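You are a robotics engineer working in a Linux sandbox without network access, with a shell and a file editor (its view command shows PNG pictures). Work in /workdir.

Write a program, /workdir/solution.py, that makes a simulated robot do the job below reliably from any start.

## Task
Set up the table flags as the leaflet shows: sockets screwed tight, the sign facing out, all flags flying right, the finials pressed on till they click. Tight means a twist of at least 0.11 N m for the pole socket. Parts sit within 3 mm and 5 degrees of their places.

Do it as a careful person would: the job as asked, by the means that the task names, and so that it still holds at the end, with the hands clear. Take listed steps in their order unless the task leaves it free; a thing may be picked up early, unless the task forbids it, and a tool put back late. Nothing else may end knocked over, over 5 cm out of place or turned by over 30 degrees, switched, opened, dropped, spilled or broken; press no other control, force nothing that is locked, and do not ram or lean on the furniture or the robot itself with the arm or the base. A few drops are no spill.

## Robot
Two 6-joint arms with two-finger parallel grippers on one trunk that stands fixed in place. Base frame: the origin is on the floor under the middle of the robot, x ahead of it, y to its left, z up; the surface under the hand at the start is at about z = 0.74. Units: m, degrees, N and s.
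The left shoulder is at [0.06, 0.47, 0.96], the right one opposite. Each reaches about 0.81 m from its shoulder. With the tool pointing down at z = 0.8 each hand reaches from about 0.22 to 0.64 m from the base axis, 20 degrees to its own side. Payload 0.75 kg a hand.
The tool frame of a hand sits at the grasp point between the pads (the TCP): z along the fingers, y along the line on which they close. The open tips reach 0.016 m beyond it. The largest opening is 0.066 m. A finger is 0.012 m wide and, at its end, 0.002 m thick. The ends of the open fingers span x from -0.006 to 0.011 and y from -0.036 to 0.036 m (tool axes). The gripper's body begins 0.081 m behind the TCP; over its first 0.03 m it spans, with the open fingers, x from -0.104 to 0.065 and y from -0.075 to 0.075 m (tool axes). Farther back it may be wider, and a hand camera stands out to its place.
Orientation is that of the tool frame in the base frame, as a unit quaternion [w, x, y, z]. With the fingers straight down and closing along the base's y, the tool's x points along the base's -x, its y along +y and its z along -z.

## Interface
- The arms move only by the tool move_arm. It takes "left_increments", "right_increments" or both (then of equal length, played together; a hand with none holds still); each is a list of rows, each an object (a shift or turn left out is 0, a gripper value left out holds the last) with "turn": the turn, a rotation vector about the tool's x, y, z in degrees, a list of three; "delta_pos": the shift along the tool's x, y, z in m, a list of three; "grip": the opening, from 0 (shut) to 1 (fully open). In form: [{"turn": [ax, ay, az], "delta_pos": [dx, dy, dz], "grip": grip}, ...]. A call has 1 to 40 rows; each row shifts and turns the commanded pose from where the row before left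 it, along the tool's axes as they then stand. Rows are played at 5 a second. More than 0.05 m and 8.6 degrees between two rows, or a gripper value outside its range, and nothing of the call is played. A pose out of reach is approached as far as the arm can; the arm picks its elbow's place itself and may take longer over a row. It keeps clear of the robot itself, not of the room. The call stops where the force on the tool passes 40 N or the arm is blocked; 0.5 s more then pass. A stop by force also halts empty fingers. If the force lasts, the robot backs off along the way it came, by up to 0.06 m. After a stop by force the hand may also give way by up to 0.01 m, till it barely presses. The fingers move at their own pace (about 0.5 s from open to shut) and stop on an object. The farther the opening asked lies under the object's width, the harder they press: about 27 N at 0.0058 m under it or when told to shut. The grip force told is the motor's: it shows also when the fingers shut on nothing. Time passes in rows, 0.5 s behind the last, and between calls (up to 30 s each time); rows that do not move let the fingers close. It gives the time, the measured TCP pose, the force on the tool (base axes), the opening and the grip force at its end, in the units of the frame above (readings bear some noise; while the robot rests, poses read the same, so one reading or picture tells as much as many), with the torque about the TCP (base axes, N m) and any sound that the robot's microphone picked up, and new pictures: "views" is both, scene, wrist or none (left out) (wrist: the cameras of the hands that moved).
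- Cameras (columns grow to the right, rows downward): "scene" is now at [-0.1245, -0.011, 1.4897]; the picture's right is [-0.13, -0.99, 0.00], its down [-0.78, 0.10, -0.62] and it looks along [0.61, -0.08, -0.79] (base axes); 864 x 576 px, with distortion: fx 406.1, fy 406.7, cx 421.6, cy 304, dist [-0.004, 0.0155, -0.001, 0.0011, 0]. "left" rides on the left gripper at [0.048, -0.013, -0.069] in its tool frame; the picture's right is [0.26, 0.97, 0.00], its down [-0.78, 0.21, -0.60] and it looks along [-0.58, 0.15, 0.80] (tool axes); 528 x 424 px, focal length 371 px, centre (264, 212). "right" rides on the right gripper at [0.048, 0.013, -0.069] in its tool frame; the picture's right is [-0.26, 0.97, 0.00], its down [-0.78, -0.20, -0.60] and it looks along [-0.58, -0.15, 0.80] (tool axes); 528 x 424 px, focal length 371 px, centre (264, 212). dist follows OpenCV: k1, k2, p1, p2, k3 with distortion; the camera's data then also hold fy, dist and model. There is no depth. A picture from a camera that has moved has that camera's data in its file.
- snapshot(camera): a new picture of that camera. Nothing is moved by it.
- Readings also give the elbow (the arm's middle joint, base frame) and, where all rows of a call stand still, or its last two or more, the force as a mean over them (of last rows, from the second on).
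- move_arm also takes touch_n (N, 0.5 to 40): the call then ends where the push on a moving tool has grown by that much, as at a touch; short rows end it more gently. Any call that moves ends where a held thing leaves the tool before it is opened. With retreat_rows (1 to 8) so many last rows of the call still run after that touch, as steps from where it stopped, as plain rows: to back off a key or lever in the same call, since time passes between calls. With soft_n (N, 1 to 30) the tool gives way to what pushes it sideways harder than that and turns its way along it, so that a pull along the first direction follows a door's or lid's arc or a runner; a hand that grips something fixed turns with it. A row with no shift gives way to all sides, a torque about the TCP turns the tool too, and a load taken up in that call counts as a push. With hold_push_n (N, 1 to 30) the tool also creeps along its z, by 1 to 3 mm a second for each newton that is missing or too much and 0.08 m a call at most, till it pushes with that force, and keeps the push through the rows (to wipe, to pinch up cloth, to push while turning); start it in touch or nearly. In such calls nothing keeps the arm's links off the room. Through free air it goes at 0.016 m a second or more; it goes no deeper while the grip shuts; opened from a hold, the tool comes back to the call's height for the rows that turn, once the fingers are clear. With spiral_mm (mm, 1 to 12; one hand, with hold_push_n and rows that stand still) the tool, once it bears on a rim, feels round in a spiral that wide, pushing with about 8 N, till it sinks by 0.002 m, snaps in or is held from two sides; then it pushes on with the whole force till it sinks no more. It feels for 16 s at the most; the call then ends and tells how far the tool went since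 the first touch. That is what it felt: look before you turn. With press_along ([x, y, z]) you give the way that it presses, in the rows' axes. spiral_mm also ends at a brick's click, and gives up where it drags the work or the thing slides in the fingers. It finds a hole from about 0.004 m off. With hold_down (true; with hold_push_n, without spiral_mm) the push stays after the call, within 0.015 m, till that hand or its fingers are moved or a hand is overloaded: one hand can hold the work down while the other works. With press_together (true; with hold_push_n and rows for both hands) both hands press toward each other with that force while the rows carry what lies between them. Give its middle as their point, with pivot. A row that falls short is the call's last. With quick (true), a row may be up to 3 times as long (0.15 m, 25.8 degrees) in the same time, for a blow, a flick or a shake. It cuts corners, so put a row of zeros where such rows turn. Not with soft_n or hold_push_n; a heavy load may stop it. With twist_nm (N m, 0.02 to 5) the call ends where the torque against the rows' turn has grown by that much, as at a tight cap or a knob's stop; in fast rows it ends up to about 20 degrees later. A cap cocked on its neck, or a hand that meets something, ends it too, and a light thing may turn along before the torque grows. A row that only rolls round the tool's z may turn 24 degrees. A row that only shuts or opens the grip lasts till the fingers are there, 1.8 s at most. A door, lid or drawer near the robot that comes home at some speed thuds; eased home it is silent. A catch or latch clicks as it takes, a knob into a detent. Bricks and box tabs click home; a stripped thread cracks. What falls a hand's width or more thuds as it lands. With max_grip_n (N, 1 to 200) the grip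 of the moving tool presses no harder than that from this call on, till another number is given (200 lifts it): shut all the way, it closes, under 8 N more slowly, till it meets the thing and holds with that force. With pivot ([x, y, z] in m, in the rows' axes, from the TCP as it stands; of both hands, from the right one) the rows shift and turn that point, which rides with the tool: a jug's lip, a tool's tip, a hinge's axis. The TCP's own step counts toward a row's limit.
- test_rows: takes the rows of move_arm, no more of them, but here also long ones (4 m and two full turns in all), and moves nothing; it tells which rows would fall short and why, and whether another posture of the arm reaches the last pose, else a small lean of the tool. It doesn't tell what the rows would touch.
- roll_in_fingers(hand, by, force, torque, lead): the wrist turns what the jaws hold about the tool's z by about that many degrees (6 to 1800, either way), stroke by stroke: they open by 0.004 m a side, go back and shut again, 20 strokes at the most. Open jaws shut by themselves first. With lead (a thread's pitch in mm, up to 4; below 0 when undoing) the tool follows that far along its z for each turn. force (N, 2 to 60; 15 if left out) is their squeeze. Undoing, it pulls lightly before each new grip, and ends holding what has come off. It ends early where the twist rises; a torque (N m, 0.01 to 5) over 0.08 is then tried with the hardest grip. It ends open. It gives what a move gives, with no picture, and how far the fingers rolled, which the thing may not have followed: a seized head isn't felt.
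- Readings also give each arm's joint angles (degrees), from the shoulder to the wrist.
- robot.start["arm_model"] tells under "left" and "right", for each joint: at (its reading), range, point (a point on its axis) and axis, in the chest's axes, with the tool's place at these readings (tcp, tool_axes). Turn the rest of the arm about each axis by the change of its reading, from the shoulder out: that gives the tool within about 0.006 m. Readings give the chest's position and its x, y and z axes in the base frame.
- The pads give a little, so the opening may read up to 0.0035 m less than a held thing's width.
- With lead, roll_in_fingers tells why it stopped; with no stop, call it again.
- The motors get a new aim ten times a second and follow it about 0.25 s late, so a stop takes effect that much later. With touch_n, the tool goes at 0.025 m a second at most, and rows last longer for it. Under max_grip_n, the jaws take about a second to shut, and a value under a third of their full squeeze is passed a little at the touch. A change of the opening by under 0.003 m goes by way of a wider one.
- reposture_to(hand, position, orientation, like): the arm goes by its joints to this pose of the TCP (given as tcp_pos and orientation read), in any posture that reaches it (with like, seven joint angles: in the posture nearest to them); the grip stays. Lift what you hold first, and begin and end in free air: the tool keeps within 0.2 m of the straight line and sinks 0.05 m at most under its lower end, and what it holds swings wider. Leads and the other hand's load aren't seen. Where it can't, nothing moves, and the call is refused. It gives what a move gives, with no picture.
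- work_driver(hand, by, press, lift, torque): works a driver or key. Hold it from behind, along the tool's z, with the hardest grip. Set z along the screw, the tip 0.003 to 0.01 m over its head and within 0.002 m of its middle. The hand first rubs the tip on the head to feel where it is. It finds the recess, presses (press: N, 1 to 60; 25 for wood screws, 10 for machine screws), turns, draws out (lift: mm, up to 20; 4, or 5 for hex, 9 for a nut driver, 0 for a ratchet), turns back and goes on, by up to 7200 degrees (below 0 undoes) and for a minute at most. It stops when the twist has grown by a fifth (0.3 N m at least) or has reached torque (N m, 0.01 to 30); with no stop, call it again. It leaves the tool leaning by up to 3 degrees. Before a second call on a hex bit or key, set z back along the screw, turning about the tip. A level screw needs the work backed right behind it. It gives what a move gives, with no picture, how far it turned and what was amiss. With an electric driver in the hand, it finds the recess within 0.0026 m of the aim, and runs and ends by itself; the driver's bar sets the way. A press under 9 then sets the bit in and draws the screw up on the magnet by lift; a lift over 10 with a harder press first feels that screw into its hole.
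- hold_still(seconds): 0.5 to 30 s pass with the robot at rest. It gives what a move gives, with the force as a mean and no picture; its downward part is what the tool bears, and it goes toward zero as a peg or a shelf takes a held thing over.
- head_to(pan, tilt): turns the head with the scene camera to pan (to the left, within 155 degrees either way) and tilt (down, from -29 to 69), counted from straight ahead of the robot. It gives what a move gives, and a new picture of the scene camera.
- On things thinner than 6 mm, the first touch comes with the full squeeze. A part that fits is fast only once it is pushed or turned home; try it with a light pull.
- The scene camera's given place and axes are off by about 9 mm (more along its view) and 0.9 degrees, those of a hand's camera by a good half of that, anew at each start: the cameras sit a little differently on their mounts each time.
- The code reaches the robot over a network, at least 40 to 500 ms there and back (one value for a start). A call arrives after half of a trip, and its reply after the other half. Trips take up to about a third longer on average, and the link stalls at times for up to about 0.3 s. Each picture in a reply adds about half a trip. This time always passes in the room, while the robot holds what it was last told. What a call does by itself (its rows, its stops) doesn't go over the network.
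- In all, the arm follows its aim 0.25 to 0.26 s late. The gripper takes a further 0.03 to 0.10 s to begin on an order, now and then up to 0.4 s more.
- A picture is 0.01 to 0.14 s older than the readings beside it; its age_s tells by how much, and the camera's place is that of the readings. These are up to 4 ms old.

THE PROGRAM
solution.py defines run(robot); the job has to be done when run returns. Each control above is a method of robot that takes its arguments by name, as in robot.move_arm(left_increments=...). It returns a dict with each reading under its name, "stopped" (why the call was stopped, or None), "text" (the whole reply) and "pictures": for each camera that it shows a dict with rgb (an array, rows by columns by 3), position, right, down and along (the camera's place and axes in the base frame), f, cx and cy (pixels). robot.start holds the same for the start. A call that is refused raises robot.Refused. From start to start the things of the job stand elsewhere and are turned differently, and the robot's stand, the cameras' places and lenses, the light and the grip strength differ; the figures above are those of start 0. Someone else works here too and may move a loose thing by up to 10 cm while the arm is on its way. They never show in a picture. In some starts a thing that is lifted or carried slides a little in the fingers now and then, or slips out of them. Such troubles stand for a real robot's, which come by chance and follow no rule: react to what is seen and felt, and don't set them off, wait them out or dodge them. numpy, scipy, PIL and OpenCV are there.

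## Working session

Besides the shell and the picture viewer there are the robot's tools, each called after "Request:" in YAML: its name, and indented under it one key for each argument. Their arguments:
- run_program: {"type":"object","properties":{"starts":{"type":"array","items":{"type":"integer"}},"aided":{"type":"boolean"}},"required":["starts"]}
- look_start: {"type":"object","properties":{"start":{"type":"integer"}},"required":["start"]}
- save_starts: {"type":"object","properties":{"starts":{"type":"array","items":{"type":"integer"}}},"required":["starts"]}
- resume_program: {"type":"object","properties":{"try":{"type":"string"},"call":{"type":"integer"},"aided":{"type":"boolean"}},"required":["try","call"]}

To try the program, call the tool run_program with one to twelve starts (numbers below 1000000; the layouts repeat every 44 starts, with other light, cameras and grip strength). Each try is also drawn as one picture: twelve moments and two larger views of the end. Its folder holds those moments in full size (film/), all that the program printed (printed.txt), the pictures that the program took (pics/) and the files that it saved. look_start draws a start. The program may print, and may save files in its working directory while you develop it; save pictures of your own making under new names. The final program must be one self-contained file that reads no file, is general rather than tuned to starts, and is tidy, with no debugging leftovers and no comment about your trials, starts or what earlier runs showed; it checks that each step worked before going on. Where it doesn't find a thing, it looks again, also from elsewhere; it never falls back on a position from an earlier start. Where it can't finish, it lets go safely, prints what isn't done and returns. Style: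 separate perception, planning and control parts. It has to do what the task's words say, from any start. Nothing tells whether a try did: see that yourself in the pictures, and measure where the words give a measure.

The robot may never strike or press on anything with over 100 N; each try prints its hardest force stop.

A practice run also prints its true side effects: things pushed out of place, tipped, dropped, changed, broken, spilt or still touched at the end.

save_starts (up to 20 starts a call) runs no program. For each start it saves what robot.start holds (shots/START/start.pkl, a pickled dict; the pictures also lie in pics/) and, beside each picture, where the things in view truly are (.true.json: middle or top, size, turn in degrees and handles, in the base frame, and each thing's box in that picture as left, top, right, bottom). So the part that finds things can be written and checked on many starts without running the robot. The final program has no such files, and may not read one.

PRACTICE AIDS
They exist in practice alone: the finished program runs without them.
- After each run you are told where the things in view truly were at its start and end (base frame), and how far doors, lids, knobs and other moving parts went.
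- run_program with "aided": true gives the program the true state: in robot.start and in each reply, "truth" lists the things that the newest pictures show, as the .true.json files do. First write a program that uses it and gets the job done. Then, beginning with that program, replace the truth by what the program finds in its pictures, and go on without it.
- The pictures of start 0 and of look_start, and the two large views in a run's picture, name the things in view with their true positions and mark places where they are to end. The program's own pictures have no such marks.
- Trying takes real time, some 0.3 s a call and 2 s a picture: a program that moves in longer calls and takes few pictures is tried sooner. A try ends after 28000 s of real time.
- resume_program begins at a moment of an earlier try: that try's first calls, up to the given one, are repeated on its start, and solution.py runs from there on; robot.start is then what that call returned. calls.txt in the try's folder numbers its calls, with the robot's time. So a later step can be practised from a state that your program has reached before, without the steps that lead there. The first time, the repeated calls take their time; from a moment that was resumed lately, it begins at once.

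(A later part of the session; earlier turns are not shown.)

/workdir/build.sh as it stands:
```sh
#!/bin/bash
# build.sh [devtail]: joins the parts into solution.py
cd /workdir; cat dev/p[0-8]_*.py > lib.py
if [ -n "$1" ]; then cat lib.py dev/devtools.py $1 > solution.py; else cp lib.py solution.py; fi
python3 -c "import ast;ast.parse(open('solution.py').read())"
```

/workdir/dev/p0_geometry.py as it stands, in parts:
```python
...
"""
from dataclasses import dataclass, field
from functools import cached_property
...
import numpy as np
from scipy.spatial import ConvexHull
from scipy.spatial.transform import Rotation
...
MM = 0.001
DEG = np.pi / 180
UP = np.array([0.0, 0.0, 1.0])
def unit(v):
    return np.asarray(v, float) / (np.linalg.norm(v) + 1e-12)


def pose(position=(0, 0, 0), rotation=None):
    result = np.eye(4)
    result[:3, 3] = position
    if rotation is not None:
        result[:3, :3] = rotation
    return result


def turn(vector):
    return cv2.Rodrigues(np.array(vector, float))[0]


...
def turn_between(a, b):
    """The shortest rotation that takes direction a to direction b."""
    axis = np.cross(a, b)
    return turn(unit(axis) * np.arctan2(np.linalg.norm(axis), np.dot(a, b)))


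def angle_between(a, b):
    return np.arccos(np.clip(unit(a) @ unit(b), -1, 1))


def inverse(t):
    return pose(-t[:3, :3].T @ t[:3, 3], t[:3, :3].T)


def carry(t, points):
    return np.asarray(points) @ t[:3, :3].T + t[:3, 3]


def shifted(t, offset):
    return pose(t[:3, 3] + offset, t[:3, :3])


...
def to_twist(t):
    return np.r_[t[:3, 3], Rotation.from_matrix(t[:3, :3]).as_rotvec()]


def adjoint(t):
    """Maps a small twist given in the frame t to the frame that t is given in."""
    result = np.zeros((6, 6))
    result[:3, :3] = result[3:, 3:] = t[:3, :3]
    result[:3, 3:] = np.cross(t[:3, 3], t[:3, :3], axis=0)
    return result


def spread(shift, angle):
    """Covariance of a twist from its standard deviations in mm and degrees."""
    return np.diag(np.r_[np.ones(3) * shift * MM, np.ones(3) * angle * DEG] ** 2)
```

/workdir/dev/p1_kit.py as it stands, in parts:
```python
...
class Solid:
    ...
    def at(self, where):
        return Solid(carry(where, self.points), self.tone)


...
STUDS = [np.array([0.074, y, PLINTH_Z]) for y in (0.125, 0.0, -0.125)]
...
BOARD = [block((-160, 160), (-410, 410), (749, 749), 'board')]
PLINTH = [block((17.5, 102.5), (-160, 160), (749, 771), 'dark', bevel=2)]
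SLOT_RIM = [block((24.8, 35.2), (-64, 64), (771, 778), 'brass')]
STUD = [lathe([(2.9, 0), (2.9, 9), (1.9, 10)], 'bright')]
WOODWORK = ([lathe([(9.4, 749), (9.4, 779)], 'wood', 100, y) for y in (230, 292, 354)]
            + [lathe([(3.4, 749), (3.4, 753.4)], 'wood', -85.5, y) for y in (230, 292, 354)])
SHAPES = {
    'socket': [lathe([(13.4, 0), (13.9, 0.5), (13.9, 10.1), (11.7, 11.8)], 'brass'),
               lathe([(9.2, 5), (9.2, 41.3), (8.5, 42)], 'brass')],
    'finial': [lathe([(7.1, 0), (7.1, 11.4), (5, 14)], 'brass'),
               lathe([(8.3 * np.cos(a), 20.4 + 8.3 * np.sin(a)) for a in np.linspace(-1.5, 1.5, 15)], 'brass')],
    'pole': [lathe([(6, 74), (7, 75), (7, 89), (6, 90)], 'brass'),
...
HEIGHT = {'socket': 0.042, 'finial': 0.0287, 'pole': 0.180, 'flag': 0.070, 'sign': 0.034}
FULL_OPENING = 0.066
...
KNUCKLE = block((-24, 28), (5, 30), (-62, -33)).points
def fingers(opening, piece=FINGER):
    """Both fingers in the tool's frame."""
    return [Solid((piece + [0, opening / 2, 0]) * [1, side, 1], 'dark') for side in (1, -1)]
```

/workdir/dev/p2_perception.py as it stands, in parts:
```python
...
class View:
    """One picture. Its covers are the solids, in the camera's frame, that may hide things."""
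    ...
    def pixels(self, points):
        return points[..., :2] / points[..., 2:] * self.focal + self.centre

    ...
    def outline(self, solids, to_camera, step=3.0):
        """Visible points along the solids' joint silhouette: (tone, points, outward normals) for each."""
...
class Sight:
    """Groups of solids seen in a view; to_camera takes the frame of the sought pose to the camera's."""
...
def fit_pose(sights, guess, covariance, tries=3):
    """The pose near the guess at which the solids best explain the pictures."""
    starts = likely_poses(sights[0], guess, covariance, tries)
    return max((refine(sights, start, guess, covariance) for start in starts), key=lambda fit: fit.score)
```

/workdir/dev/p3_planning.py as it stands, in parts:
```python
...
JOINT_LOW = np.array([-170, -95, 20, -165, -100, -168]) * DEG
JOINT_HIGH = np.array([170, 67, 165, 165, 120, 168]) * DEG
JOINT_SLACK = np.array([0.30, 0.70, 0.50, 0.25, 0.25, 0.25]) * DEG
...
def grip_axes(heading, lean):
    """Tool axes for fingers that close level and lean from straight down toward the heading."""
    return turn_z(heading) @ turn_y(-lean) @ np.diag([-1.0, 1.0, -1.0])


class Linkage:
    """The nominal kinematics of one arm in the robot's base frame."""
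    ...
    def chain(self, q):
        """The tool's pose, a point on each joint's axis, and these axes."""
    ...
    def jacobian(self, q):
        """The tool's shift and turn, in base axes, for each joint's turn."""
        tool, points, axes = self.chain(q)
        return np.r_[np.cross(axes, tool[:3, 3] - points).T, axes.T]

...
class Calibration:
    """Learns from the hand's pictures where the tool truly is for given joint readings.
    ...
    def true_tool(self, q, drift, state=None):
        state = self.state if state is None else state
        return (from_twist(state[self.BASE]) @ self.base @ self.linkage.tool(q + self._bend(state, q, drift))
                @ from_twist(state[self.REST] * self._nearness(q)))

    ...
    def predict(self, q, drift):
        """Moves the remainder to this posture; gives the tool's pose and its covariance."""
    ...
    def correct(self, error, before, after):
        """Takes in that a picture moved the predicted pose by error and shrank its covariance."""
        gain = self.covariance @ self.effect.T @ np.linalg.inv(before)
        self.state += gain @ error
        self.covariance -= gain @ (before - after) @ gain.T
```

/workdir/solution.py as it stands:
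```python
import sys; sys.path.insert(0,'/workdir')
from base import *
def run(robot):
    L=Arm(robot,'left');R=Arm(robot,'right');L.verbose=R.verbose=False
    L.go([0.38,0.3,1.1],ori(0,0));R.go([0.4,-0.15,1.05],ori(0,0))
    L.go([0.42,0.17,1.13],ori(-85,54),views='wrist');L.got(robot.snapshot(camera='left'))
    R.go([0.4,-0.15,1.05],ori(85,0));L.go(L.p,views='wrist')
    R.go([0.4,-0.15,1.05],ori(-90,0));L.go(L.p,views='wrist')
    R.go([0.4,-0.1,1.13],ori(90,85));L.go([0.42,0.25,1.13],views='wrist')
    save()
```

```bash
cd /workdir/dev; cat >> p1_kit.py <<'E'


def beads(*rows):
    """Spheres that stand in for a shape in clearance checks; a row is (xs, ys, zs, radius) in mm."""
    return np.array([[*centre, row[3]] for row in rows for centre in product(*row[:3])], float) * MM


def carry_beads(where, spheres):
    return np.c_[carry(where, spheres[:, :3]), spheres[:, 3]]


BEADS = {
    'socket': beads(([-6, 6], [-6, 6], [6], 6.5), ([0], [0], [14, 21, 28, 34], 10)),
    'finial': beads(([0], [0], [6, 13, 20.4], 8.5)),
    'pole': beads(([0], [0], range(4, 180, 7), 4.5), ([0], [0], [78, 86], 7.5)),
    'flag': beads(([0], [0], range(7, 64, 8), 7.5), ([0], range(-109, -10, 12), range(3, 70, 16), 3)),
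    'sign': beads(([0], range(-57, 58, 9), [3, 17, 31], 3)),
}
FINGER_BEADS = beads(([2, 7], [1], [12], 3), ([-2, 4, 10], [3.5], [2], 4), ([-6, 3, 12], [7], [-12], 6),
                     ([-9, 2, 13], [12], [-28], 9), ([-10, 14], [17], [-48], 14))
BODY_BEADS = beads(([0], range(-60, 61, 20), [-78], 21), ([-3], [0], [-110, -140, -170, -200], 32),
                   ([-50], [0], [-120], 20), ([-83], [0], [-118], 29), ([55], [-13, 13], [-77], 14),
                   ([35], [0], [-85], 12))
# Table, board, plinth, slot, sign holder, the leaflet (two steps), the things beside the board, the wall shelf.
FURNITURE = np.array([[(-200, -1200, 0), (800, 1200, 740)], [(-160, -410, 0), (160, 410, 749)],
                      [(17.5, -160, 0), (102.5, 160, 771)], [(25, -64, 0), (35, 64, 778)],
                      [(-93, -122, 0), (-77, -38, 758)], [(170, -330, 0), (800, 330, 870)],
                      [(200, -330, 0), (800, 330, 1010)], [(150, -1200, 0), (800, -450, 1100)],
                      [(230, -1200, 1250), (800, 1200, 2000)]]) * MM
FIXED_BEADS = beads(([100], [230, 292, 354], [757, 770], 11), ([74], [-125, 0, 125], [777], 4),
                    ([-85.5], [230, 292, 354], [750], 4))


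@dataclass(eq=False)
class Part:
    """A part of the kit. Its pose has the origin at its foot and z along its axis."""
    kind: str
    pose: np.ndarray
    colour: str = ''
    fitted: bool = False

    @property
    def foot(self):
        return self.pose[:3, 3]

    @property
    def axis(self):
        return self.pose[:3, 2]

    @property
    def top(self):
        return self.foot + HEIGHT[self.kind] * self.axis

    @property
    def upright(self):
        return self.axis[2] > 0.9

    def solids(self):
        return [solid.at(self.pose) for solid in SHAPES[self.kind]]
E
sed -i 's/^from scipy.spatial import ConvexHull/from scipy.spatial import ConvexHull\nfrom scipy.spatial.distance import cdist/; s/from dataclasses import dataclass, field/from dataclasses import dataclass/' p0_geometry.py
cat >> p3_planning.py <<'E'


def between(start, goal, count):
    """Poses on the straight way from start to goal, without the start."""
    swing = Rotation.from_matrix(goal[:3, :3] @ start[:3, :3].T).as_rotvec()
    return [pose(start[:3, 3] + share * (goal[:3, 3] - start[:3, 3]), turn(share * swing) @ start[:3, :3])
            for share in np.arange(1, count + 1) / count]


def gap(a, b):
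    """Distance and angle between two poses."""
    twist = to_twist(inverse(a) @ b)
    return np.linalg.norm(twist[:3]), np.linalg.norm(twist[3:])


def hand_beads(opening):
    finger = FINGER_BEADS + [0, opening / 2, 0, 0]
    return np.r_[finger, finger * [1, -1, 1, 1], BODY_BEADS]


class Space:
    """Tells which postures and ways are free for one arm, with its hand and load as given."""

    def __init__(self, calibration, moving, obstacles):
        self.calibration, self.moving, self.obstacles = calibration, moving, obstacles

    def posture(self, tool):
        """Joint readings for a tool pose, or None if it is out of range or near the wrist's dead point."""
        q = self.calibration.joints(tool)
        if q is None or (q < JOINT_LOW).any() or (q > JOINT_HIGH).any() or q[4] < 10 * DEG:
            return None
        return q

    def spheres(self, q):
        tool = self.calibration.true_tool(q, 0.0)
        nominal, joints, _ = self.calibration.linkage.chain(q)
        elbow, wrist = carry(tool @ inverse(nominal), joints[2:4])
        return np.r_[carry_beads(tool, self.moving), np.c_[np.linspace(wrist, elbow, 7), np.full(7, 0.035)]]

    def clearance(self, q):
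        spheres = self.spheres(q)
        centres, radii = spheres[:, :3], spheres[:, 3:]
        beyond = np.maximum(FURNITURE[:, 0] - centres[:, None], centres[:, None] - FURNITURE[:, 1])
        to_boxes = np.linalg.norm(np.maximum(beyond, 0), axis=-1) + np.minimum(beyond.max(-1), 0)
        to_beads = cdist(centres, self.obstacles[:, :3]) - self.obstacles[:, 3]
        return min((to_boxes - radii).min(), (to_beads - radii).min())

    def room(self, *tools):
        """The least clearance at these tool poses; -1 if one is out of reach."""
        postures = [self.posture(tool) for tool in tools]
        return -1.0 if any(q is None for q in postures) else min(self.clearance(q) for q in postures)

    def steps(self, start, goal, length, angle):
        """Evenly spaced postures from start to goal, without the start."""
        linkage = self.calibration.linkage
        sweep = [linkage.tool(q) for q in np.linspace(start, goal, 7)]
        shift, swing = 6 * np.max([gap(a, b) for a, b in zip(sweep, sweep[1:])], axis=0)
        count = int(max(shift / length, swing / angle, np.abs(goal - start).max() / (1.5 * angle))) + 1
        return list(np.linspace(start, goal, count + 1)[1:])

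    def route(self, start, goal, margin=0.02):
        """Postures to pass on the way from start to goal, the goal included, or None."""
        ends = [(self.calibration.true_tool(q, 0.0), self.clearance(q)) for q in (start, goal)]
        known = {}

        def free(a, b):
            key = (a.tobytes(), b.tobytes())
            if key not in known:
                known[key] = all(self.clearance(q) > needed(q) for q in self.steps(a, b, 0.012, 5 * DEG))
            return known[key]

        def needed(q):
            place = self.calibration.true_tool(q, 0.0)[:3, 3]
            return min([margin] + [0.7 * room - 0.001 + 0.1 * np.linalg.norm(place - tool[:3, 3]) for tool, room in ends])

        def lifted(tool):
            back = unit((carry(self.calibration.base, self.calibration.linkage.shoulder) - tool[:3, 3]) * [1, 1, 0])
            offsets = [rise * UP + pull * back for rise in (0, 0.05, 0.1, 0.17, 0.25) for pull in (0, 0.07, 0.15)]
            postures = [self.posture(shifted(tool, offset)) for offset in offsets[1:]]
            return [[]] + [[q] for q in postures if q is not None]

        ways = [[start] + a + b + [goal] for a in lifted(ends[0][0]) for b in lifted(ends[1][0])]
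        for way in sorted(ways, key=lambda way: len(way) * 0.1 + np.abs(np.diff(way, axis=0))[:, :3].sum()):
            if all(free(a, b) for a, b in zip(way, way[1:])):
                return way[1:]
        return None
E
cat > p4_control.py <<'E'


# ======================================================================================
# Control
# ======================================================================================

class Setback(Exception):
    """A step did not work out; the job may try it again."""


class Hand:
    """One arm with its gripper and camera. It takes and gives true poses."""

    def __init__(self, robot, side, base, parts):
        self.robot, self.side, self.parts = robot, side, parts
        self.linkage = Linkage(side)
        self.calibration = Calibration(self.linkage, base)
        self.other = None
        self.load, self.in_hand = None, None
        self.lead, self.drift = np.zeros(6), np.zeros(6)
        self.read(robot.start)
        self.mount = inverse(self.told) @ View(robot.start['pictures'][side]).told

    def read(self, reply):
        self.reply = reply
        w, x, y, z = reply[self.side + '_orientation']
        self.told = pose(reply[self.side + '_tcp_pos'], Rotation.from_quat([x, y, z, w]).as_matrix())
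        angles = np.delete(reply[self.side + '_joint angles'], 2) * DEG
        miss = self.told[:3, 3] - self.linkage.tool(angles)[:3, 3]
        self.q = angles + np.linalg.lstsq(self.linkage.jacobian(angles)[:3], miss, rcond=0.05)[0]
        self.opening = reply[self.side + '_opening']
        self.force = np.array(reply[self.side + '_ft_force'])

    @property
    def tool(self):
        return self.calibration.true_tool(self.q, self.drift)

    def space(self, opening=None, ignore=(), load=None):
        """The free space for this hand; load is a held part's kind and its pose in the hand."""
        moving = hand_beads(self.opening if opening is None else opening)
        if load is None and self.load:
            load = self.load.kind, self.in_hand
        if load:
            moving = np.r_[moving, carry_beads(load[1], BEADS[load[0]])]
        obstacles = [carry_beads(part.pose, BEADS[part.kind]) for part in self.parts
                     if part is not self.load and part not in ignore]
        if self.other not in ignore:
            obstacles.append(Space(self.other.calibration, hand_beads(self.other.opening), None).spheres(self.other.q))
        return Space(self.calibration, moving, np.concatenate([FIXED_BEADS] + obstacles))

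    # ---- moving ----

    def play(self, aims, opening=None, pause=0, **options):
        """Sends the arm through these joint aims, one row each. False if the robot stopped it."""
        rows, last, before = [], self.linkage.tool(self.q + self.lead), self.q
        for aim in aims:
            step = to_twist(inverse(last) @ self.linkage.tool(aim))
            pieces = int(max(np.linalg.norm(step[:3]) / 0.048, np.linalg.norm(step[3:]) / (8.4 * DEG))) + 1
            for now in between(last, self.linkage.tool(aim), pieces):
                step = to_twist(inverse(last) @ now)
                rows.append({'delta_pos': step[:3].tolist(), 'turn': (step[3:] / DEG).tolist()})
                last = now
        rows += [{} for _ in range(pause)]
        if opening is not None:
            rows[0]['grip'] = float(np.clip(opening / FULL_OPENING, 0, 1))
        final = aims[-1] if len(aims) else self.q + self.lead
        for first in range(0, len(rows), 40):
            self.read(self.robot.move_arm(**{self.side + '_increments': rows[first:first + 40]}, **options))
            if self.reply['stopped']:
                final = self.q
                break
        self.lead = final - self.q
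        self.drift = np.clip(self.drift + (self.q - before) / (0.4 * DEG), -1, 1)
        if self.load:
            self.load.pose = self.tool @ self.in_hand
        return not self.reply['stopped']

    def follow(self, path, **options):
        """Goes through joint readings, aiming each joint ahead by what its friction holds it back."""
        lead = np.clip(self.lead, -1.3 * JOINT_SLACK, 1.3 * JOINT_SLACK)
        aims, last, start = [], self.q, self.q
        for q in path:
            wanted = np.sign(q - last) * JOINT_SLACK
            change = np.where(wanted * (wanted - lead) > 0, wanted - lead, 0)
            lead = lead + change * np.minimum(np.abs(q - last) / (0.15 * DEG), 1)
            aims.append(q + lead)
            last = q
        if not self.play(aims, **options):
            return False
        slid = (np.abs(self.q - start) > 1.0 * DEG) & (np.abs(lead) >= 0.99 * JOINT_SLACK)
        self.lead = np.where(slid, np.sign(lead) * JOINT_SLACK, self.lead)
        return True

    def postures(self, tools):
        """Joint readings for a run of tool poses."""
        path, drift, last = [], self.drift, self.q
        for tool in tools:
            q = self.calibration.joints(tool, drift)
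            if q is None or np.abs(q - last).max() > 40 * DEG:
                raise Setback(f'the {self.side} arm cannot follow a straight way')
            drift = np.clip(drift + (q - last) / (0.4 * DEG), -1, 1)
            path.append(q)
            last = q
        return path

    def slide(self, goal, step=0.012, **options):
        """Moves the tool on a straight line."""
        shift, swing = gap(self.tool, goal)
        count = int(max(shift / step, swing / (6 * DEG))) + 1
        return self.follow(self.postures(between(self.tool, goal, count)), **options)

    def settle(self, goal, point=(0, 0, 0), tolerance=0.0007, rounds=6, weights=(1, 1, 1)):
        """Corrects the tool's pose till a point that rides with it is at its place."""
        for _ in range(rounds):
            miss = (carry(goal, point) - carry(self.tool, point)) * weights
            if np.linalg.norm(miss) < tolerance and gap(self.tool, goal)[1] < 1.2 * DEG:
                return True
            self.slide(goal)
        return False

    def travel(self, goal, opening=None):
        """Goes round whatever is in the way to a pose in free air."""
        space = self.space(max(self.opening, opening or 0))
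        target = space.posture(goal)
        way = None if target is None else space.route(self.q, target) or space.route(self.q, target, margin=0.006)
        if way is None:
            raise Setback(f'the {self.side} hand has no free way')
        for q in way:
            if not self.follow(space.steps(self.q, q, 0.03, 7.5 * DEG), opening=opening):
                raise Setback(f'the {self.side} hand was stopped on its way: {self.reply["stopped"]}')

    def grip(self, opening, force=200):
        self.play([], opening=opening, pause=2, max_grip_n=force)

    # ---- looking ----

    def picture(self):
        """A picture from the hand at rest, with the fingers as its covers."""
        self.play([], pause=1, views='wrist')
        view = View(self.reply['pictures'][self.side])
        view.covers = [solid.at(inverse(self.mount))
                       for solid in fingers(self.opening) + fingers(self.opening, KNUCKLE)]
        view.pose = self.tool @ self.mount
        return view

    def find_mount(self):
        """Measures the camera's place on the hand from the fingers in its pictures."""
        sights = []
        for opening in (0.046, FULL_OPENING):
            self.grip(opening)
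            view = self.picture()
            view.covers = []
            sights.insert(0, Sight(view, [[finger] for finger in fingers(self.opening)], inverse(self.mount)))
        doubt = adjoint(self.mount) @ spread(np.array([3.5, 3.5, 6]), 0.35) @ adjoint(self.mount).T
        fit = fit_pose(sights, np.eye(4), doubt, tries=6)
        if fit.support > 0.45:
            self.mount = inverse(fit.pose) @ self.mount
        return fit

    def landmarks(self):
        fitted = [part for part in self.parts if part.fitted]
        groups = [BOARD, PLINTH, SLOT_RIM] + [[solid] for solid in WOODWORK]
        for stud in STUDS:
            if not any(np.linalg.norm(part.foot - stud) < 0.02 for part in self.parts):
                groups.append([STUD[0].at(pose(stud))])
        return groups + [part.solids() for part in fitted if part.kind == 'socket']

    def look(self):
        """A picture whose pose is fixed by the board, the plinth and what else stands fast."""
        view = self.picture()
        tool, before = self.calibration.predict(self.q, self.drift)
        covers = view.covers
        if self.load:
            view.covers = covers + [solid.at(inverse(self.mount) @ self.in_hand) for solid in SHAPES[self.load.kind]]
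        fit = fit_pose([Sight(view, self.landmarks(), inverse(self.mount))], inverse(tool),
                       adjoint(tool) @ before @ adjoint(tool).T)
        view.covers, view.fit, view.doubt = covers, fit, before
        if fit.support > 0.35 and fit.points > 40:
            back = adjoint(inverse(tool))
            view.doubt = back @ fit.covariance @ back.T
            self.calibration.correct(to_twist(inverse(tool) @ inverse(fit.pose)), before, view.doubt)
            tool = inverse(fit.pose)
        view.pose = tool @ self.mount
        return view
E
cat > devtools.py <<'E'


# ---------------- development only ----------------
import os, pickle, time
np.set_printoptions(precision=4, suppress=True, linewidth=200)
_LOGF = None
def log(*a):
    global _LOGF
    if _LOGF is None: _LOGF = open('dev.txt', 'w')
    print(*a, file=_LOGF, flush=True)
def mm(v): return (np.asarray(v) * 1000).round(1)
def dg(v): return (np.asarray(v) / DEG).round(1)
_N = [0]
def show(view, items=(), name=''):
    im = cv2.resize(view.rgb, None, fx=2, fy=2, interpolation=cv2.INTER_CUBIC)
    for groups, M, col in items:
        for g in groups:
            for _, pts, _ in view.outline(g, M, 4):
                for u in view.pixels(pts): cv2.circle(im, (int(u[0] * 2 + 1), int(u[1] * 2 + 1)), 1, col, -1)
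    _N[0] += 1
    os.makedirs('dbg', exist_ok=True)
    if view.size[0] < 600: im = im[::-1, ::-1].copy()
    cv2.putText(im, f'{_N[0]} {name}', (10, 30), 0, 1, (255, 255, 0), 2)
    cv2.imwrite(f'dbg/{_N[0]:03d}_{name}.jpg', im[..., ::-1], [cv2.IMWRITE_JPEG_QUALITY, 88])
def extra(r):
    return ' | '.join(l for l in r['text'].split('\n') if l and not l.startswith(('time_s', 'left_', 'right_', 'chest', 'head pan', 'left joints allow', 'right joints allow', 'pictures')))
class Spy:
    def __init__(self, robot): self._r = robot; self.calls = 0; self.last = robot.start; self.B = None
    def __getattr__(self, n):
        f = getattr(self._r, n)
        if not callable(f) or isinstance(f, type): return f
        def g(**k):
            r = f(**k); self.calls += 1; self.last = r
            if 'truth' in r and r.get('pictures'): self.truth = r['truth']
            e = extra(r)
            if e: log(f'   [call {self.calls} t={r.get("time_s")}] {e[:300]}')
            return r
        return g
NAMES = {'pole socket': 'socket', 'ball finial': 'finial', 'flag pole': 'pole', 'welcome sign': 'sign', 'teal flag': 'flag', 'orange flag': 'flag', 'purple flag': 'flag'}
def truth_near(spy, kind, p):
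    c = [t for t in getattr(spy, 'truth', []) if NAMES.get(t['name']) == kind]
    if not c: return None
    t = min(c, key=lambda t: np.linalg.norm(np.array(t['centre']) - spy.B - p))
    return mm(np.array(t['centre']) - spy.B), t['yaw'], t['tilt']
E
cat > x1.py <<'E'
def setup(robot):
    robot = Spy(robot)
    T = robot.start['truth']
    B = robot.B = np.array([t for t in T if t['name'] == 'flag board'][0]['centre']) * [1, 1, 0]
    parts = []
    for t in T:
        k = NAMES.get(t['name'])
        if k:
            p = np.array(t['centre']) - B; p[2] = t['foot_top_z'][0]
            if k == 'flag': p[1] = -0.265
            parts.append(Part(k, pose(p), t['name'].split()[0]))
    L, R = (Hand(robot, s, pose(-B), parts) for s in ('left', 'right'))
    L.other, R.other = R, L
    for h in (L, R):
        h.home = pose(np.array([0.30, -0.40 * h.linkage.sign, 1.08]) - B, grip_axes(h.linkage.sign * 0.3, 0))
        h.travel(h.home)
        m = h.mount; f = h.find_mount(); log(h.side, 'mount', f.support, f.points, mm(to_twist(inverse(m) @ h.mount)[:3]), dg(to_twist(inverse(m) @ h.mount)[3:]), mm(np.sqrt(np.diag(f.covariance))[:3]))
    return robot, parts, L, R
def look(h, name=''):
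    t0 = h.tool; v = h.look(); e = to_twist(inverse(t0) @ v.pose @ inverse(h.mount))
    log(h.side[0], 'look', _N[0] + 1, name, 'sup %.2f n %d' % (v.fit.support, v.fit.points), 'innov', mm(e[:3]), dg(e[3:]), 'sd', mm(np.sqrt(np.diag(v.doubt))[:3]), 'tcp', mm(h.tool[:3, 3]))
    items = [(h.landmarks(), inverse(v.pose), (255, 0, 0))]
    if h.load:
        f = fit_pose([Sight(v, [SHAPES[h.load.kind]], inverse(h.mount))], h.in_hand, spread(np.array([2, 2, 2.5]), np.array([4, 4, 1])))
        log('   held sup %.2f n %d' % (f.support, f.points), 'in hand', mm(f.pose[:3, 3]), f.pose[:3, 2], 'sd', mm(np.sqrt(np.diag(f.covariance))[:3]), dg(np.sqrt(np.diag(f.covariance))[3:]))
        h.in_hand = f.pose; h.load.pose = h.tool @ h.in_hand; c = (h.load.foot + h.load.top) / 2
        log('   centre', mm(c), 'tilt', dg(angle_between(h.load.axis, UP)), 'truth', truth_near(h.robot, h.load.kind, c))
        items.append(([SHAPES[h.load.kind]], inverse(h.mount) @ h.in_hand, (0, 255, 0)))
    show(v, items, name)
    return v
def heading(h, p):
    d = p - carry(h.calibration.base, h.linkage.shoulder); return np.arctan2(d[1], d[0])
def pick(h, part, hd, lean, height, opening=0.04):
    A = grip_axes(hd, lean)
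    g = lambda: pose(part.foot + height * UP - A @ [0.003, 0, 0.004], A)
    h.travel(g() @ pose([0, 0, -0.045]), opening)
    v = look(h, 'pre')
    f = fit_pose([Sight(v, [SHAPES[part.kind]], inverse(v.pose))], part.pose, spread(np.array([3, 3, 1]), 0.5))
    log('   part', f.support, mm(f.pose[:3, 3] - part.foot)); part.pose = f.pose
    h.slide(g()); h.settle(g(), tolerance=0.001)
    h.grip(0); h.load = part; h.in_hand = inverse(h.tool) @ part.pose
    log('grip', h.opening, h.reply[h.side + '_finger_force'], mm(h.in_hand[:3, 3]))
def align(h, target, name, rounds=2):
    for k in range(rounds):
        cur = h.tool @ h.in_hand
        goal = pose(target, turn_between(cur[:3, 2], UP) @ cur[:3, :3]) @ inverse(h.in_hand)
        n = h.robot.calls
        ok = h.settle(goal, h.in_hand[:3, 3], weights=(1, 1, .4), rounds=8)
        log('settle', ok, h.robot.calls - n, mm(h.load.foot - target))
        if k < rounds - 1: look(h, name)
    return goal
def run(robot):
    robot, parts, L, R = setup(robot)
    S = STUDS[0]
    for lean, d, dh in ((0, .15, 0), (25, .1, .5), (10, .08, -.5)):
        L.travel(pose(S + [-.02, 0, d], grip_axes(heading(L, S) + dh, lean * DEG))); look(L, 'cal')
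    part = [p for p in parts if p.kind == 'socket'][0]
    lean = 30 * DEG
    pick(L, part, heading(L, part.foot), lean, 0.030)
    L.slide(shifted(L.tool, 0.04 * UP)); look(L, 'lifted')
    A = grip_axes(heading(L, S), lean)
    L.travel(pose(S + 0.03 * UP - A @ L.in_hand[:3, 3], A)); look(L, 'hover')
    align(L, S + 0.02 * UP, 'hover'); look(L, 'hover')
    goal = align(L, S + 0.013 * UP, 'near'); look(L, 'near')
    for dz in (4, 8, 12, 16, 20):
        L.slide(shifted(goal, -dz * MM * UP)); log('down', dz, mm(L.load.foot - S), L.force); look(L, 'down')
    L.grip(0.03); L.load = None
    look(L, 'open'); log(truth_near(robot, 'socket', S))
    L.slide(L.tool @ pose([0, 0, -.04])); look(L, 'open'); log(truth_near(robot, 'socket', S), robot.calls)
E
cd ..; ./build.sh dev/x1.py
```

```text
(no output)
```

Request:
run_program:
  starts: [7]
  aided: true

```text
start 7: the program crashed; ended at 24 s after 16 calls; force stops 0; side effects: none; picture: runs/010_start7/film.png
truly, at the start (base frame, m): flag pole middle [0.488, 0.23, 0.839], turned -90.0 degrees; teal flag middle [0.338, -0.317, 0.784], turned -90.0 degrees; flag pole middle [0.488, 0.292, 0.839], turned -90.0 degrees; orange flag middle [0.488, -0.317, 0.784], turned -90.0 degrees; flag pole middle [0.488, 0.354, 0.839], turned -90.0 degrees; purple flag middle [0.413, -0.317, 0.784], turned -90.0 degrees; welcome sign middle [0.303, -0.08, 0.766], turned -90.0 degrees; pole socket middle [0.389, 0.208, 0.77], turned -34.0 degrees; ball finial middle [0.299, 0.206, 0.763], turned -172.0 degrees; pole socket middle [0.429, 0.273, 0.77], turned -104.0 degrees; ball finial middle [0.253, 0.255, 0.763], turned -18.0 degrees; pole socket middle [0.354, 0.387, 0.77], turned -91.0 degrees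; ball finial middle [0.264, 0.334, 0.763], turned 109.0 degrees; flag board middle [0.388, 0.0, 0.759], turned -90.0 degrees; flag plinth middle [0.448, 0.0, 0.765], turned -90.0 degrees
truly, at the end (base frame, m): flag pole middle [0.488, 0.23, 0.839], turned -90.0 degrees; teal flag middle [0.338, -0.317, 0.784], turned -90.0 degrees; flag pole middle [0.488, 0.292, 0.839], turned -90.0 degrees; orange flag middle [0.488, -0.317, 0.784], turned -90.0 degrees; flag pole middle [0.488, 0.354, 0.839], turned -90.0 degrees; purple flag middle [0.413, -0.317, 0.784], turned -90.0 degrees; welcome sign middle [0.303, -0.08, 0.766], turned -90.0 degrees; pole socket middle [0.389, 0.208, 0.77], turned -34.0 degrees; ball finial middle [0.299, 0.206, 0.763], turned -172.0 degrees; pole socket middle [0.429, 0.273, 0.77], turned -104.0 degrees; ball finial middle [0.253, 0.255, 0.763], turned -18.0 degrees; pole socket middle [0.354, 0.387, 0.77], turned -91.0 degrees; ball finial middle [0.264, 0.334, 0.763], turned 109.0 degrees; flag plinth middle [0.448, 0.0, 0.765], turned -90.0 degrees; flag board middle [0.388, 0.0, 0.759], turned -90.0 degrees; flag leaflet middle [0.715, 0.039, 0.873], turned -77.0 degrees
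Traceback (most recent call last):
  File "solution.py", line 953, in run
    pick(L, part, heading(L, part.foot), lean, 0.030)
    ~~~~^^^^^^^^^^^^^^^^^^^^^^^^^^^^^^^^^^^^^^^^^^^^^
  File "solution.py", line 930, in pick
    h.travel(g() @ pose([0, 0, -0.045]), opening)
    ~~~~~~~~^^^^^^^^^^^^^^^^^^^^^^^^^^^^^^^^^^^^^
  File "solution.py", line 793, in travel
    raise Setback(f'the {self.side} hand has no free way')
<run_path>.Setback: the left hand has no free way
```

```bash
cd /workdir; cat > last.sh <<'E'
#!/bin/bash
ls -d /workdir/runs/* | sort | tail -n ${1:-1} | head -1
E
chmod +x last.sh; D=$(./last.sh); ls $D; cat $D/dev.txt
```

```text
calls.txt
dbg
dev.txt
film
film.png
pics
printed.txt
solution.py
left mount 0.9003032326877147 609 [ 5.  -2.7  3.9] [ 0.1 -0.   0.3] [0.  0.  0.1]
right mount 0.7079521346166477 702 [ 5.7  1.1 -2.3] [ 0.1 -0.5 -0.1] [0.  0.  0.1]
l look 1 cal sup 0.76 n 527 innov [-1.4 -2.2 -1.7] [ 1.  -1.  -2.9] sd [0.4 0.5 0.6] tcp [ 52.6 122.9 918.2]
l look 2 cal sup 0.89 n 394 innov [-1.   0.   1.3] [-0.2 -0.5 -0.2] sd [0.2 0.5 1. ] tcp [ 56.  125.  870.8]
l look 3 cal sup 0.79 n 585 innov [ 0.1 -1.3 -0.9] [ 0.3  0.1 -0. ] sd [0.1 0.1 0.3] tcp [ 53.5 124.1 851.8]
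```

```bash
cd /workdir && ls && cat build.sh && wc -l dev/*
```

```text
__pycache__
base.py
build.sh
dev
eng.py
fing.py
fing2.py
fing3.py
geo1.py
geo2.py
geo3.py
kin.py
last.sh
lib.py
mont.py
pics
runs
shots
solution.py
start0
t.py
tools_list.py
v
#!/bin/bash
# build.sh [devtail]: joins the parts into solution.py
cd /workdir; cat dev/p[0-8]_*.py > lib.py
if [ -n "$1" ]; then cat lib.py dev/devtools.py $1 > solution.py; else cp lib.py solution.py; fi
python3 -c "import ast;ast.parse(open('solution.py').read())"
   44 dev/devtools.py
   92 dev/p0_geometry.py
  135 dev/p1_kit.py
  228 dev/p2_perception.py
  211 dev/p3_planning.py
  184 dev/p4_control.py
   69 dev/x1.py
  963 total
```

```bash
cd /workdir && cat dev/p0_geometry.py dev/p1_kit.py
```

```text
"""Sets up the table flags: sockets, sign, poles, flags and finials, in the leaflet's order.

Parts of the file: geometry, the kit's shapes, perception, planning, control, the job.
Poses are 4 x 4 matrices in the board's frame: its origin is on the floor under the middle
of the board, x runs away from the robot, y to the left and z up. Lengths are in metres.
"""
from dataclasses import dataclass
from functools import cached_property
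from itertools import product

import cv2
import numpy as np
from scipy.spatial import ConvexHull
from scipy.spatial.distance import cdist
from scipy.spatial.transform import Rotation

# ======================================================================================
# Geometry
# ======================================================================================

MM = 0.001
DEG = np.pi / 180
UP = np.array([0.0, 0.0, 1.0])


def unit(v):
    return np.asarray(v, float) / (np.linalg.norm(v) + 1e-12)


def pose(position=(0, 0, 0), rotation=None):
    result = np.eye(4)
    result[:3, 3] = position
    if rotation is not None:
        result[:3, :3] = rotation
    return result


def turn(vector):
    return cv2.Rodrigues(np.array(vector, float))[0]


def turn_y(angle):
    c, s = np.cos(angle), np.sin(angle)
    return np.array([[c, 0, s], [0, 1, 0], [-s, 0, c]])


def turn_z(angle):
    c, s = np.cos(angle), np.sin(angle)
    return np.array([[c, -s, 0], [s, c, 0], [0, 0, 1]])


def turn_between(a, b):
    """The shortest rotation that takes direction a to direction b."""
    axis = np.cross(a, b)
    return turn(unit(axis) * np.arctan2(np.linalg.norm(axis), np.dot(a, b)))


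def angle_between(a, b):
    return np.arccos(np.clip(unit(a) @ unit(b), -1, 1))


def inverse(t):
    return pose(-t[:3, :3].T @ t[:3, 3], t[:3, :3].T)


def carry(t, points):
    return np.asarray(points) @ t[:3, :3].T + t[:3, 3]


def shifted(t, offset):
    return pose(t[:3, 3] + offset, t[:3, :3])


def from_twist(twist):
    return pose(twist[:3], turn(twist[3:]))


def to_twist(t):
    return np.r_[t[:3, 3], Rotation.from_matrix(t[:3, :3]).as_rotvec()]


def adjoint(t):
    """Maps a small twist given in the frame t to the frame that t is given in."""
    result = np.zeros((6, 6))
    result[:3, :3] = result[3:, 3:] = t[:3, :3]
    result[:3, 3:] = np.cross(t[:3, 3], t[:3, :3], axis=0)
    return result


def spread(shift, angle):
    """Covariance of a twist from its standard deviations in mm and degrees."""
    return np.diag(np.r_[np.ones(3) * shift * MM, np.ones(3) * angle * DEG] ** 2)


# ======================================================================================
# The shapes of the kit and of the hand
# ======================================================================================

class Solid:
    """A convex piece, and how it stands out against what is round it in a picture."""

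    def __init__(self, points, tone='any'):
        self.points = np.asarray(points, float)
        self.tone = tone

    @cached_property
    def planes(self):
        return np.unique(ConvexHull(self.points, qhull_options='QJ').equations.round(5), axis=0)

    def at(self, where):
        return Solid(carry(where, self.points), self.tone)


def block(xs, ys, zs, tone='any', bevel=0.0):
    """A box between the given bounds, all in mm."""
    corners = np.array(list(product(xs, ys, zs)), float)
    if bevel:
        inward = np.sign(corners.mean(0) - corners) * bevel
        corners = np.concatenate([corners + inward * (1 - axis) for axis in np.eye(3)])
    return Solid(corners * MM, tone)


def lathe(profile, tone='any', x=0.0, y=0.0):
    """An upright round piece from its (radius, height) pairs, all in mm."""
    around = np.arange(32) * np.pi / 16
    rings = [np.c_[x + r * np.cos(around), y + r * np.sin(around), np.full(32, z)] for r, z in profile]
    return Solid(np.concatenate(rings) * MM, tone)


TABLE_Z, BOARD_Z, PLINTH_Z = 0.740, 0.749, 0.771
BOARD_HALF = np.array([0.16, 0.41])
STUDS = [np.array([0.074, y, PLINTH_Z]) for y in (0.125, 0.0, -0.125)]
STUD_HEIGHT = 0.010
SLOT = np.array([0.030, 0.0, PLINTH_Z])
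SLOT_HEIGHT = 0.007
CUPS = [np.array([0.100, y, BOARD_Z]) for y in (0.230, 0.292, 0.354)]
CUP_HEIGHT = 0.030
SIGN_HOLDER = np.array([-0.085, -0.080, BOARD_Z])
FLAG_PEGS = [np.array([x, -0.265, BOARD_Z]) for x in (-0.050, 0.025, 0.100)]

BOARD = [block((-160, 160), (-410, 410), (749, 749), 'board')]
PLINTH = [block((17.5, 102.5), (-160, 160), (749, 771), 'dark', bevel=2)]
SLOT_RIM = [block((24.8, 35.2), (-64, 64), (771, 778), 'brass')]
STUD = [lathe([(2.9, 0), (2.9, 9), (1.9, 10)], 'bright')]
WOODWORK = ([lathe([(9.4, 749), (9.4, 779)], 'wood', 100, y) for y in (230, 292, 354)]
            + [lathe([(3.4, 749), (3.4, 753.4)], 'wood', -85.5, y) for y in (230, 292, 354)])

SHAPES = {
    'socket': [lathe([(13.4, 0), (13.9, 0.5), (13.9, 10.1), (11.7, 11.8)], 'brass'),
               lathe([(9.2, 5), (9.2, 41.3), (8.5, 42)], 'brass')],
    'finial': [lathe([(7.1, 0), (7.1, 11.4), (5, 14)], 'brass'),
               lathe([(8.3 * np.cos(a), 20.4 + 8.3 * np.sin(a)) for a in np.linspace(-1.5, 1.5, 15)], 'brass')],
    'pole': [lathe([(6, 74), (7, 75), (7, 89), (6, 90)], 'brass'),
             lathe([(3.5, 0), (4, 0.5), (4, 179.5), (3.5, 180)])],
    'flag': [lathe([(7.1, 0), (7.1, 70)]), block((-0.4, 0.4), (-112, -5), (0, 70))],
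    'sign': [block((-2, 2), (-60, 60), (0, 34))],
}
HEIGHT = {'socket': 0.042, 'finial': 0.0287, 'pole': 0.180, 'flag': 0.070, 'sign': 0.034}

FULL_OPENING = 0.066
FINGER = np.array([[9.4, 0, 14.9], [-0.6, 0, 14.9], [9.4, 1.77, 14.9], [-0.6, 1.77, 14.9], [22.8, 4.87, -35],
                   [-18.4, 4.87, -35], [19.3, 23.7, -35], [-8, 18, -35]]) * MM
KNUCKLE = block((-24, 28), (5, 30), (-62, -33)).points


def fingers(opening, piece=FINGER):
    """Both fingers in the tool's frame."""
    return [Solid((piece + [0, opening / 2, 0]) * [1, side, 1], 'dark') for side in (1, -1)]


def beads(*rows):
    """Spheres that stand in for a shape in clearance checks; a row is (xs, ys, zs, radius) in mm."""
    return np.array([[*centre, row[3]] for row in rows for centre in product(*row[:3])], float) * MM


def carry_beads(where, spheres):
    return np.c_[carry(where, spheres[:, :3]), spheres[:, 3]]


BEADS = {
    'socket': beads(([-6, 6], [-6, 6], [6], 6.5), ([0], [0], [14, 21, 28, 34], 10)),
    'finial': beads(([0], [0], [6, 13, 20.4], 8.5)),
    'pole': beads(([0], [0], range(4, 180, 7), 4.5), ([0], [0], [78, 86], 7.5)),
    'flag': beads(([0], [0], range(7, 64, 8), 7.5), ([0], range(-109, -10, 12), range(3, 70, 16), 3)),
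    'sign': beads(([0], range(-57, 58, 9), [3, 17, 31], 3)),
}
FINGER_BEADS = beads(([2, 7], [1], [12], 3), ([-2, 4, 10], [3.5], [2], 4), ([-6, 3, 12], [7], [-12], 6),
                     ([-9, 2, 13], [12], [-28], 9), ([-10, 14], [17], [-48], 14))
BODY_BEADS = beads(([0], range(-60, 61, 20), [-78], 21), ([-3], [0], [-110, -140, -170, -200], 32),
                   ([-50], [0], [-120], 20), ([-83], [0], [-118], 29), ([55], [-13, 13], [-77], 14),
                   ([35], [0], [-85], 12))
# Table, board, plinth, slot, sign holder, the leaflet (two steps), the things beside the board, the wall shelf.
FURNITURE = np.array([[(-200, -1200, 0), (800, 1200, 740)], [(-160, -410, 0), (160, 410, 749)],
                      [(17.5, -160, 0), (102.5, 160, 771)], [(25, -64, 0), (35, 64, 778)],
                      [(-93, -122, 0), (-77, -38, 758)], [(170, -330, 0), (800, 330, 870)],
                      [(200, -330, 0), (800, 330, 1010)], [(150, -1200, 0), (800, -450, 1100)],
                      [(230, -1200, 1250), (800, 1200, 2000)]]) * MM
FIXED_BEADS = beads(([100], [230, 292, 354], [757, 770], 11), ([74], [-125, 0, 125], [777], 4),
                    ([-85.5], [230, 292, 354], [750], 4))


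@dataclass(eq=False)
class Part:
    """A part of the kit. Its pose has the origin at its foot and z along its axis."""
    kind: str
    pose: np.ndarray
    colour: str = ''
    fitted: bool = False

    @property
    def foot(self):
        return self.pose[:3, 3]

    @property
    def axis(self):
        return self.pose[:3, 2]

    @property
    def top(self):
        return self.foot + HEIGHT[self.kind] * self.axis

    @property
    def upright(self):
        return self.axis[2] > 0.9

    def solids(self):
        return [solid.at(self.pose) for solid in SHAPES[self.kind]]
```

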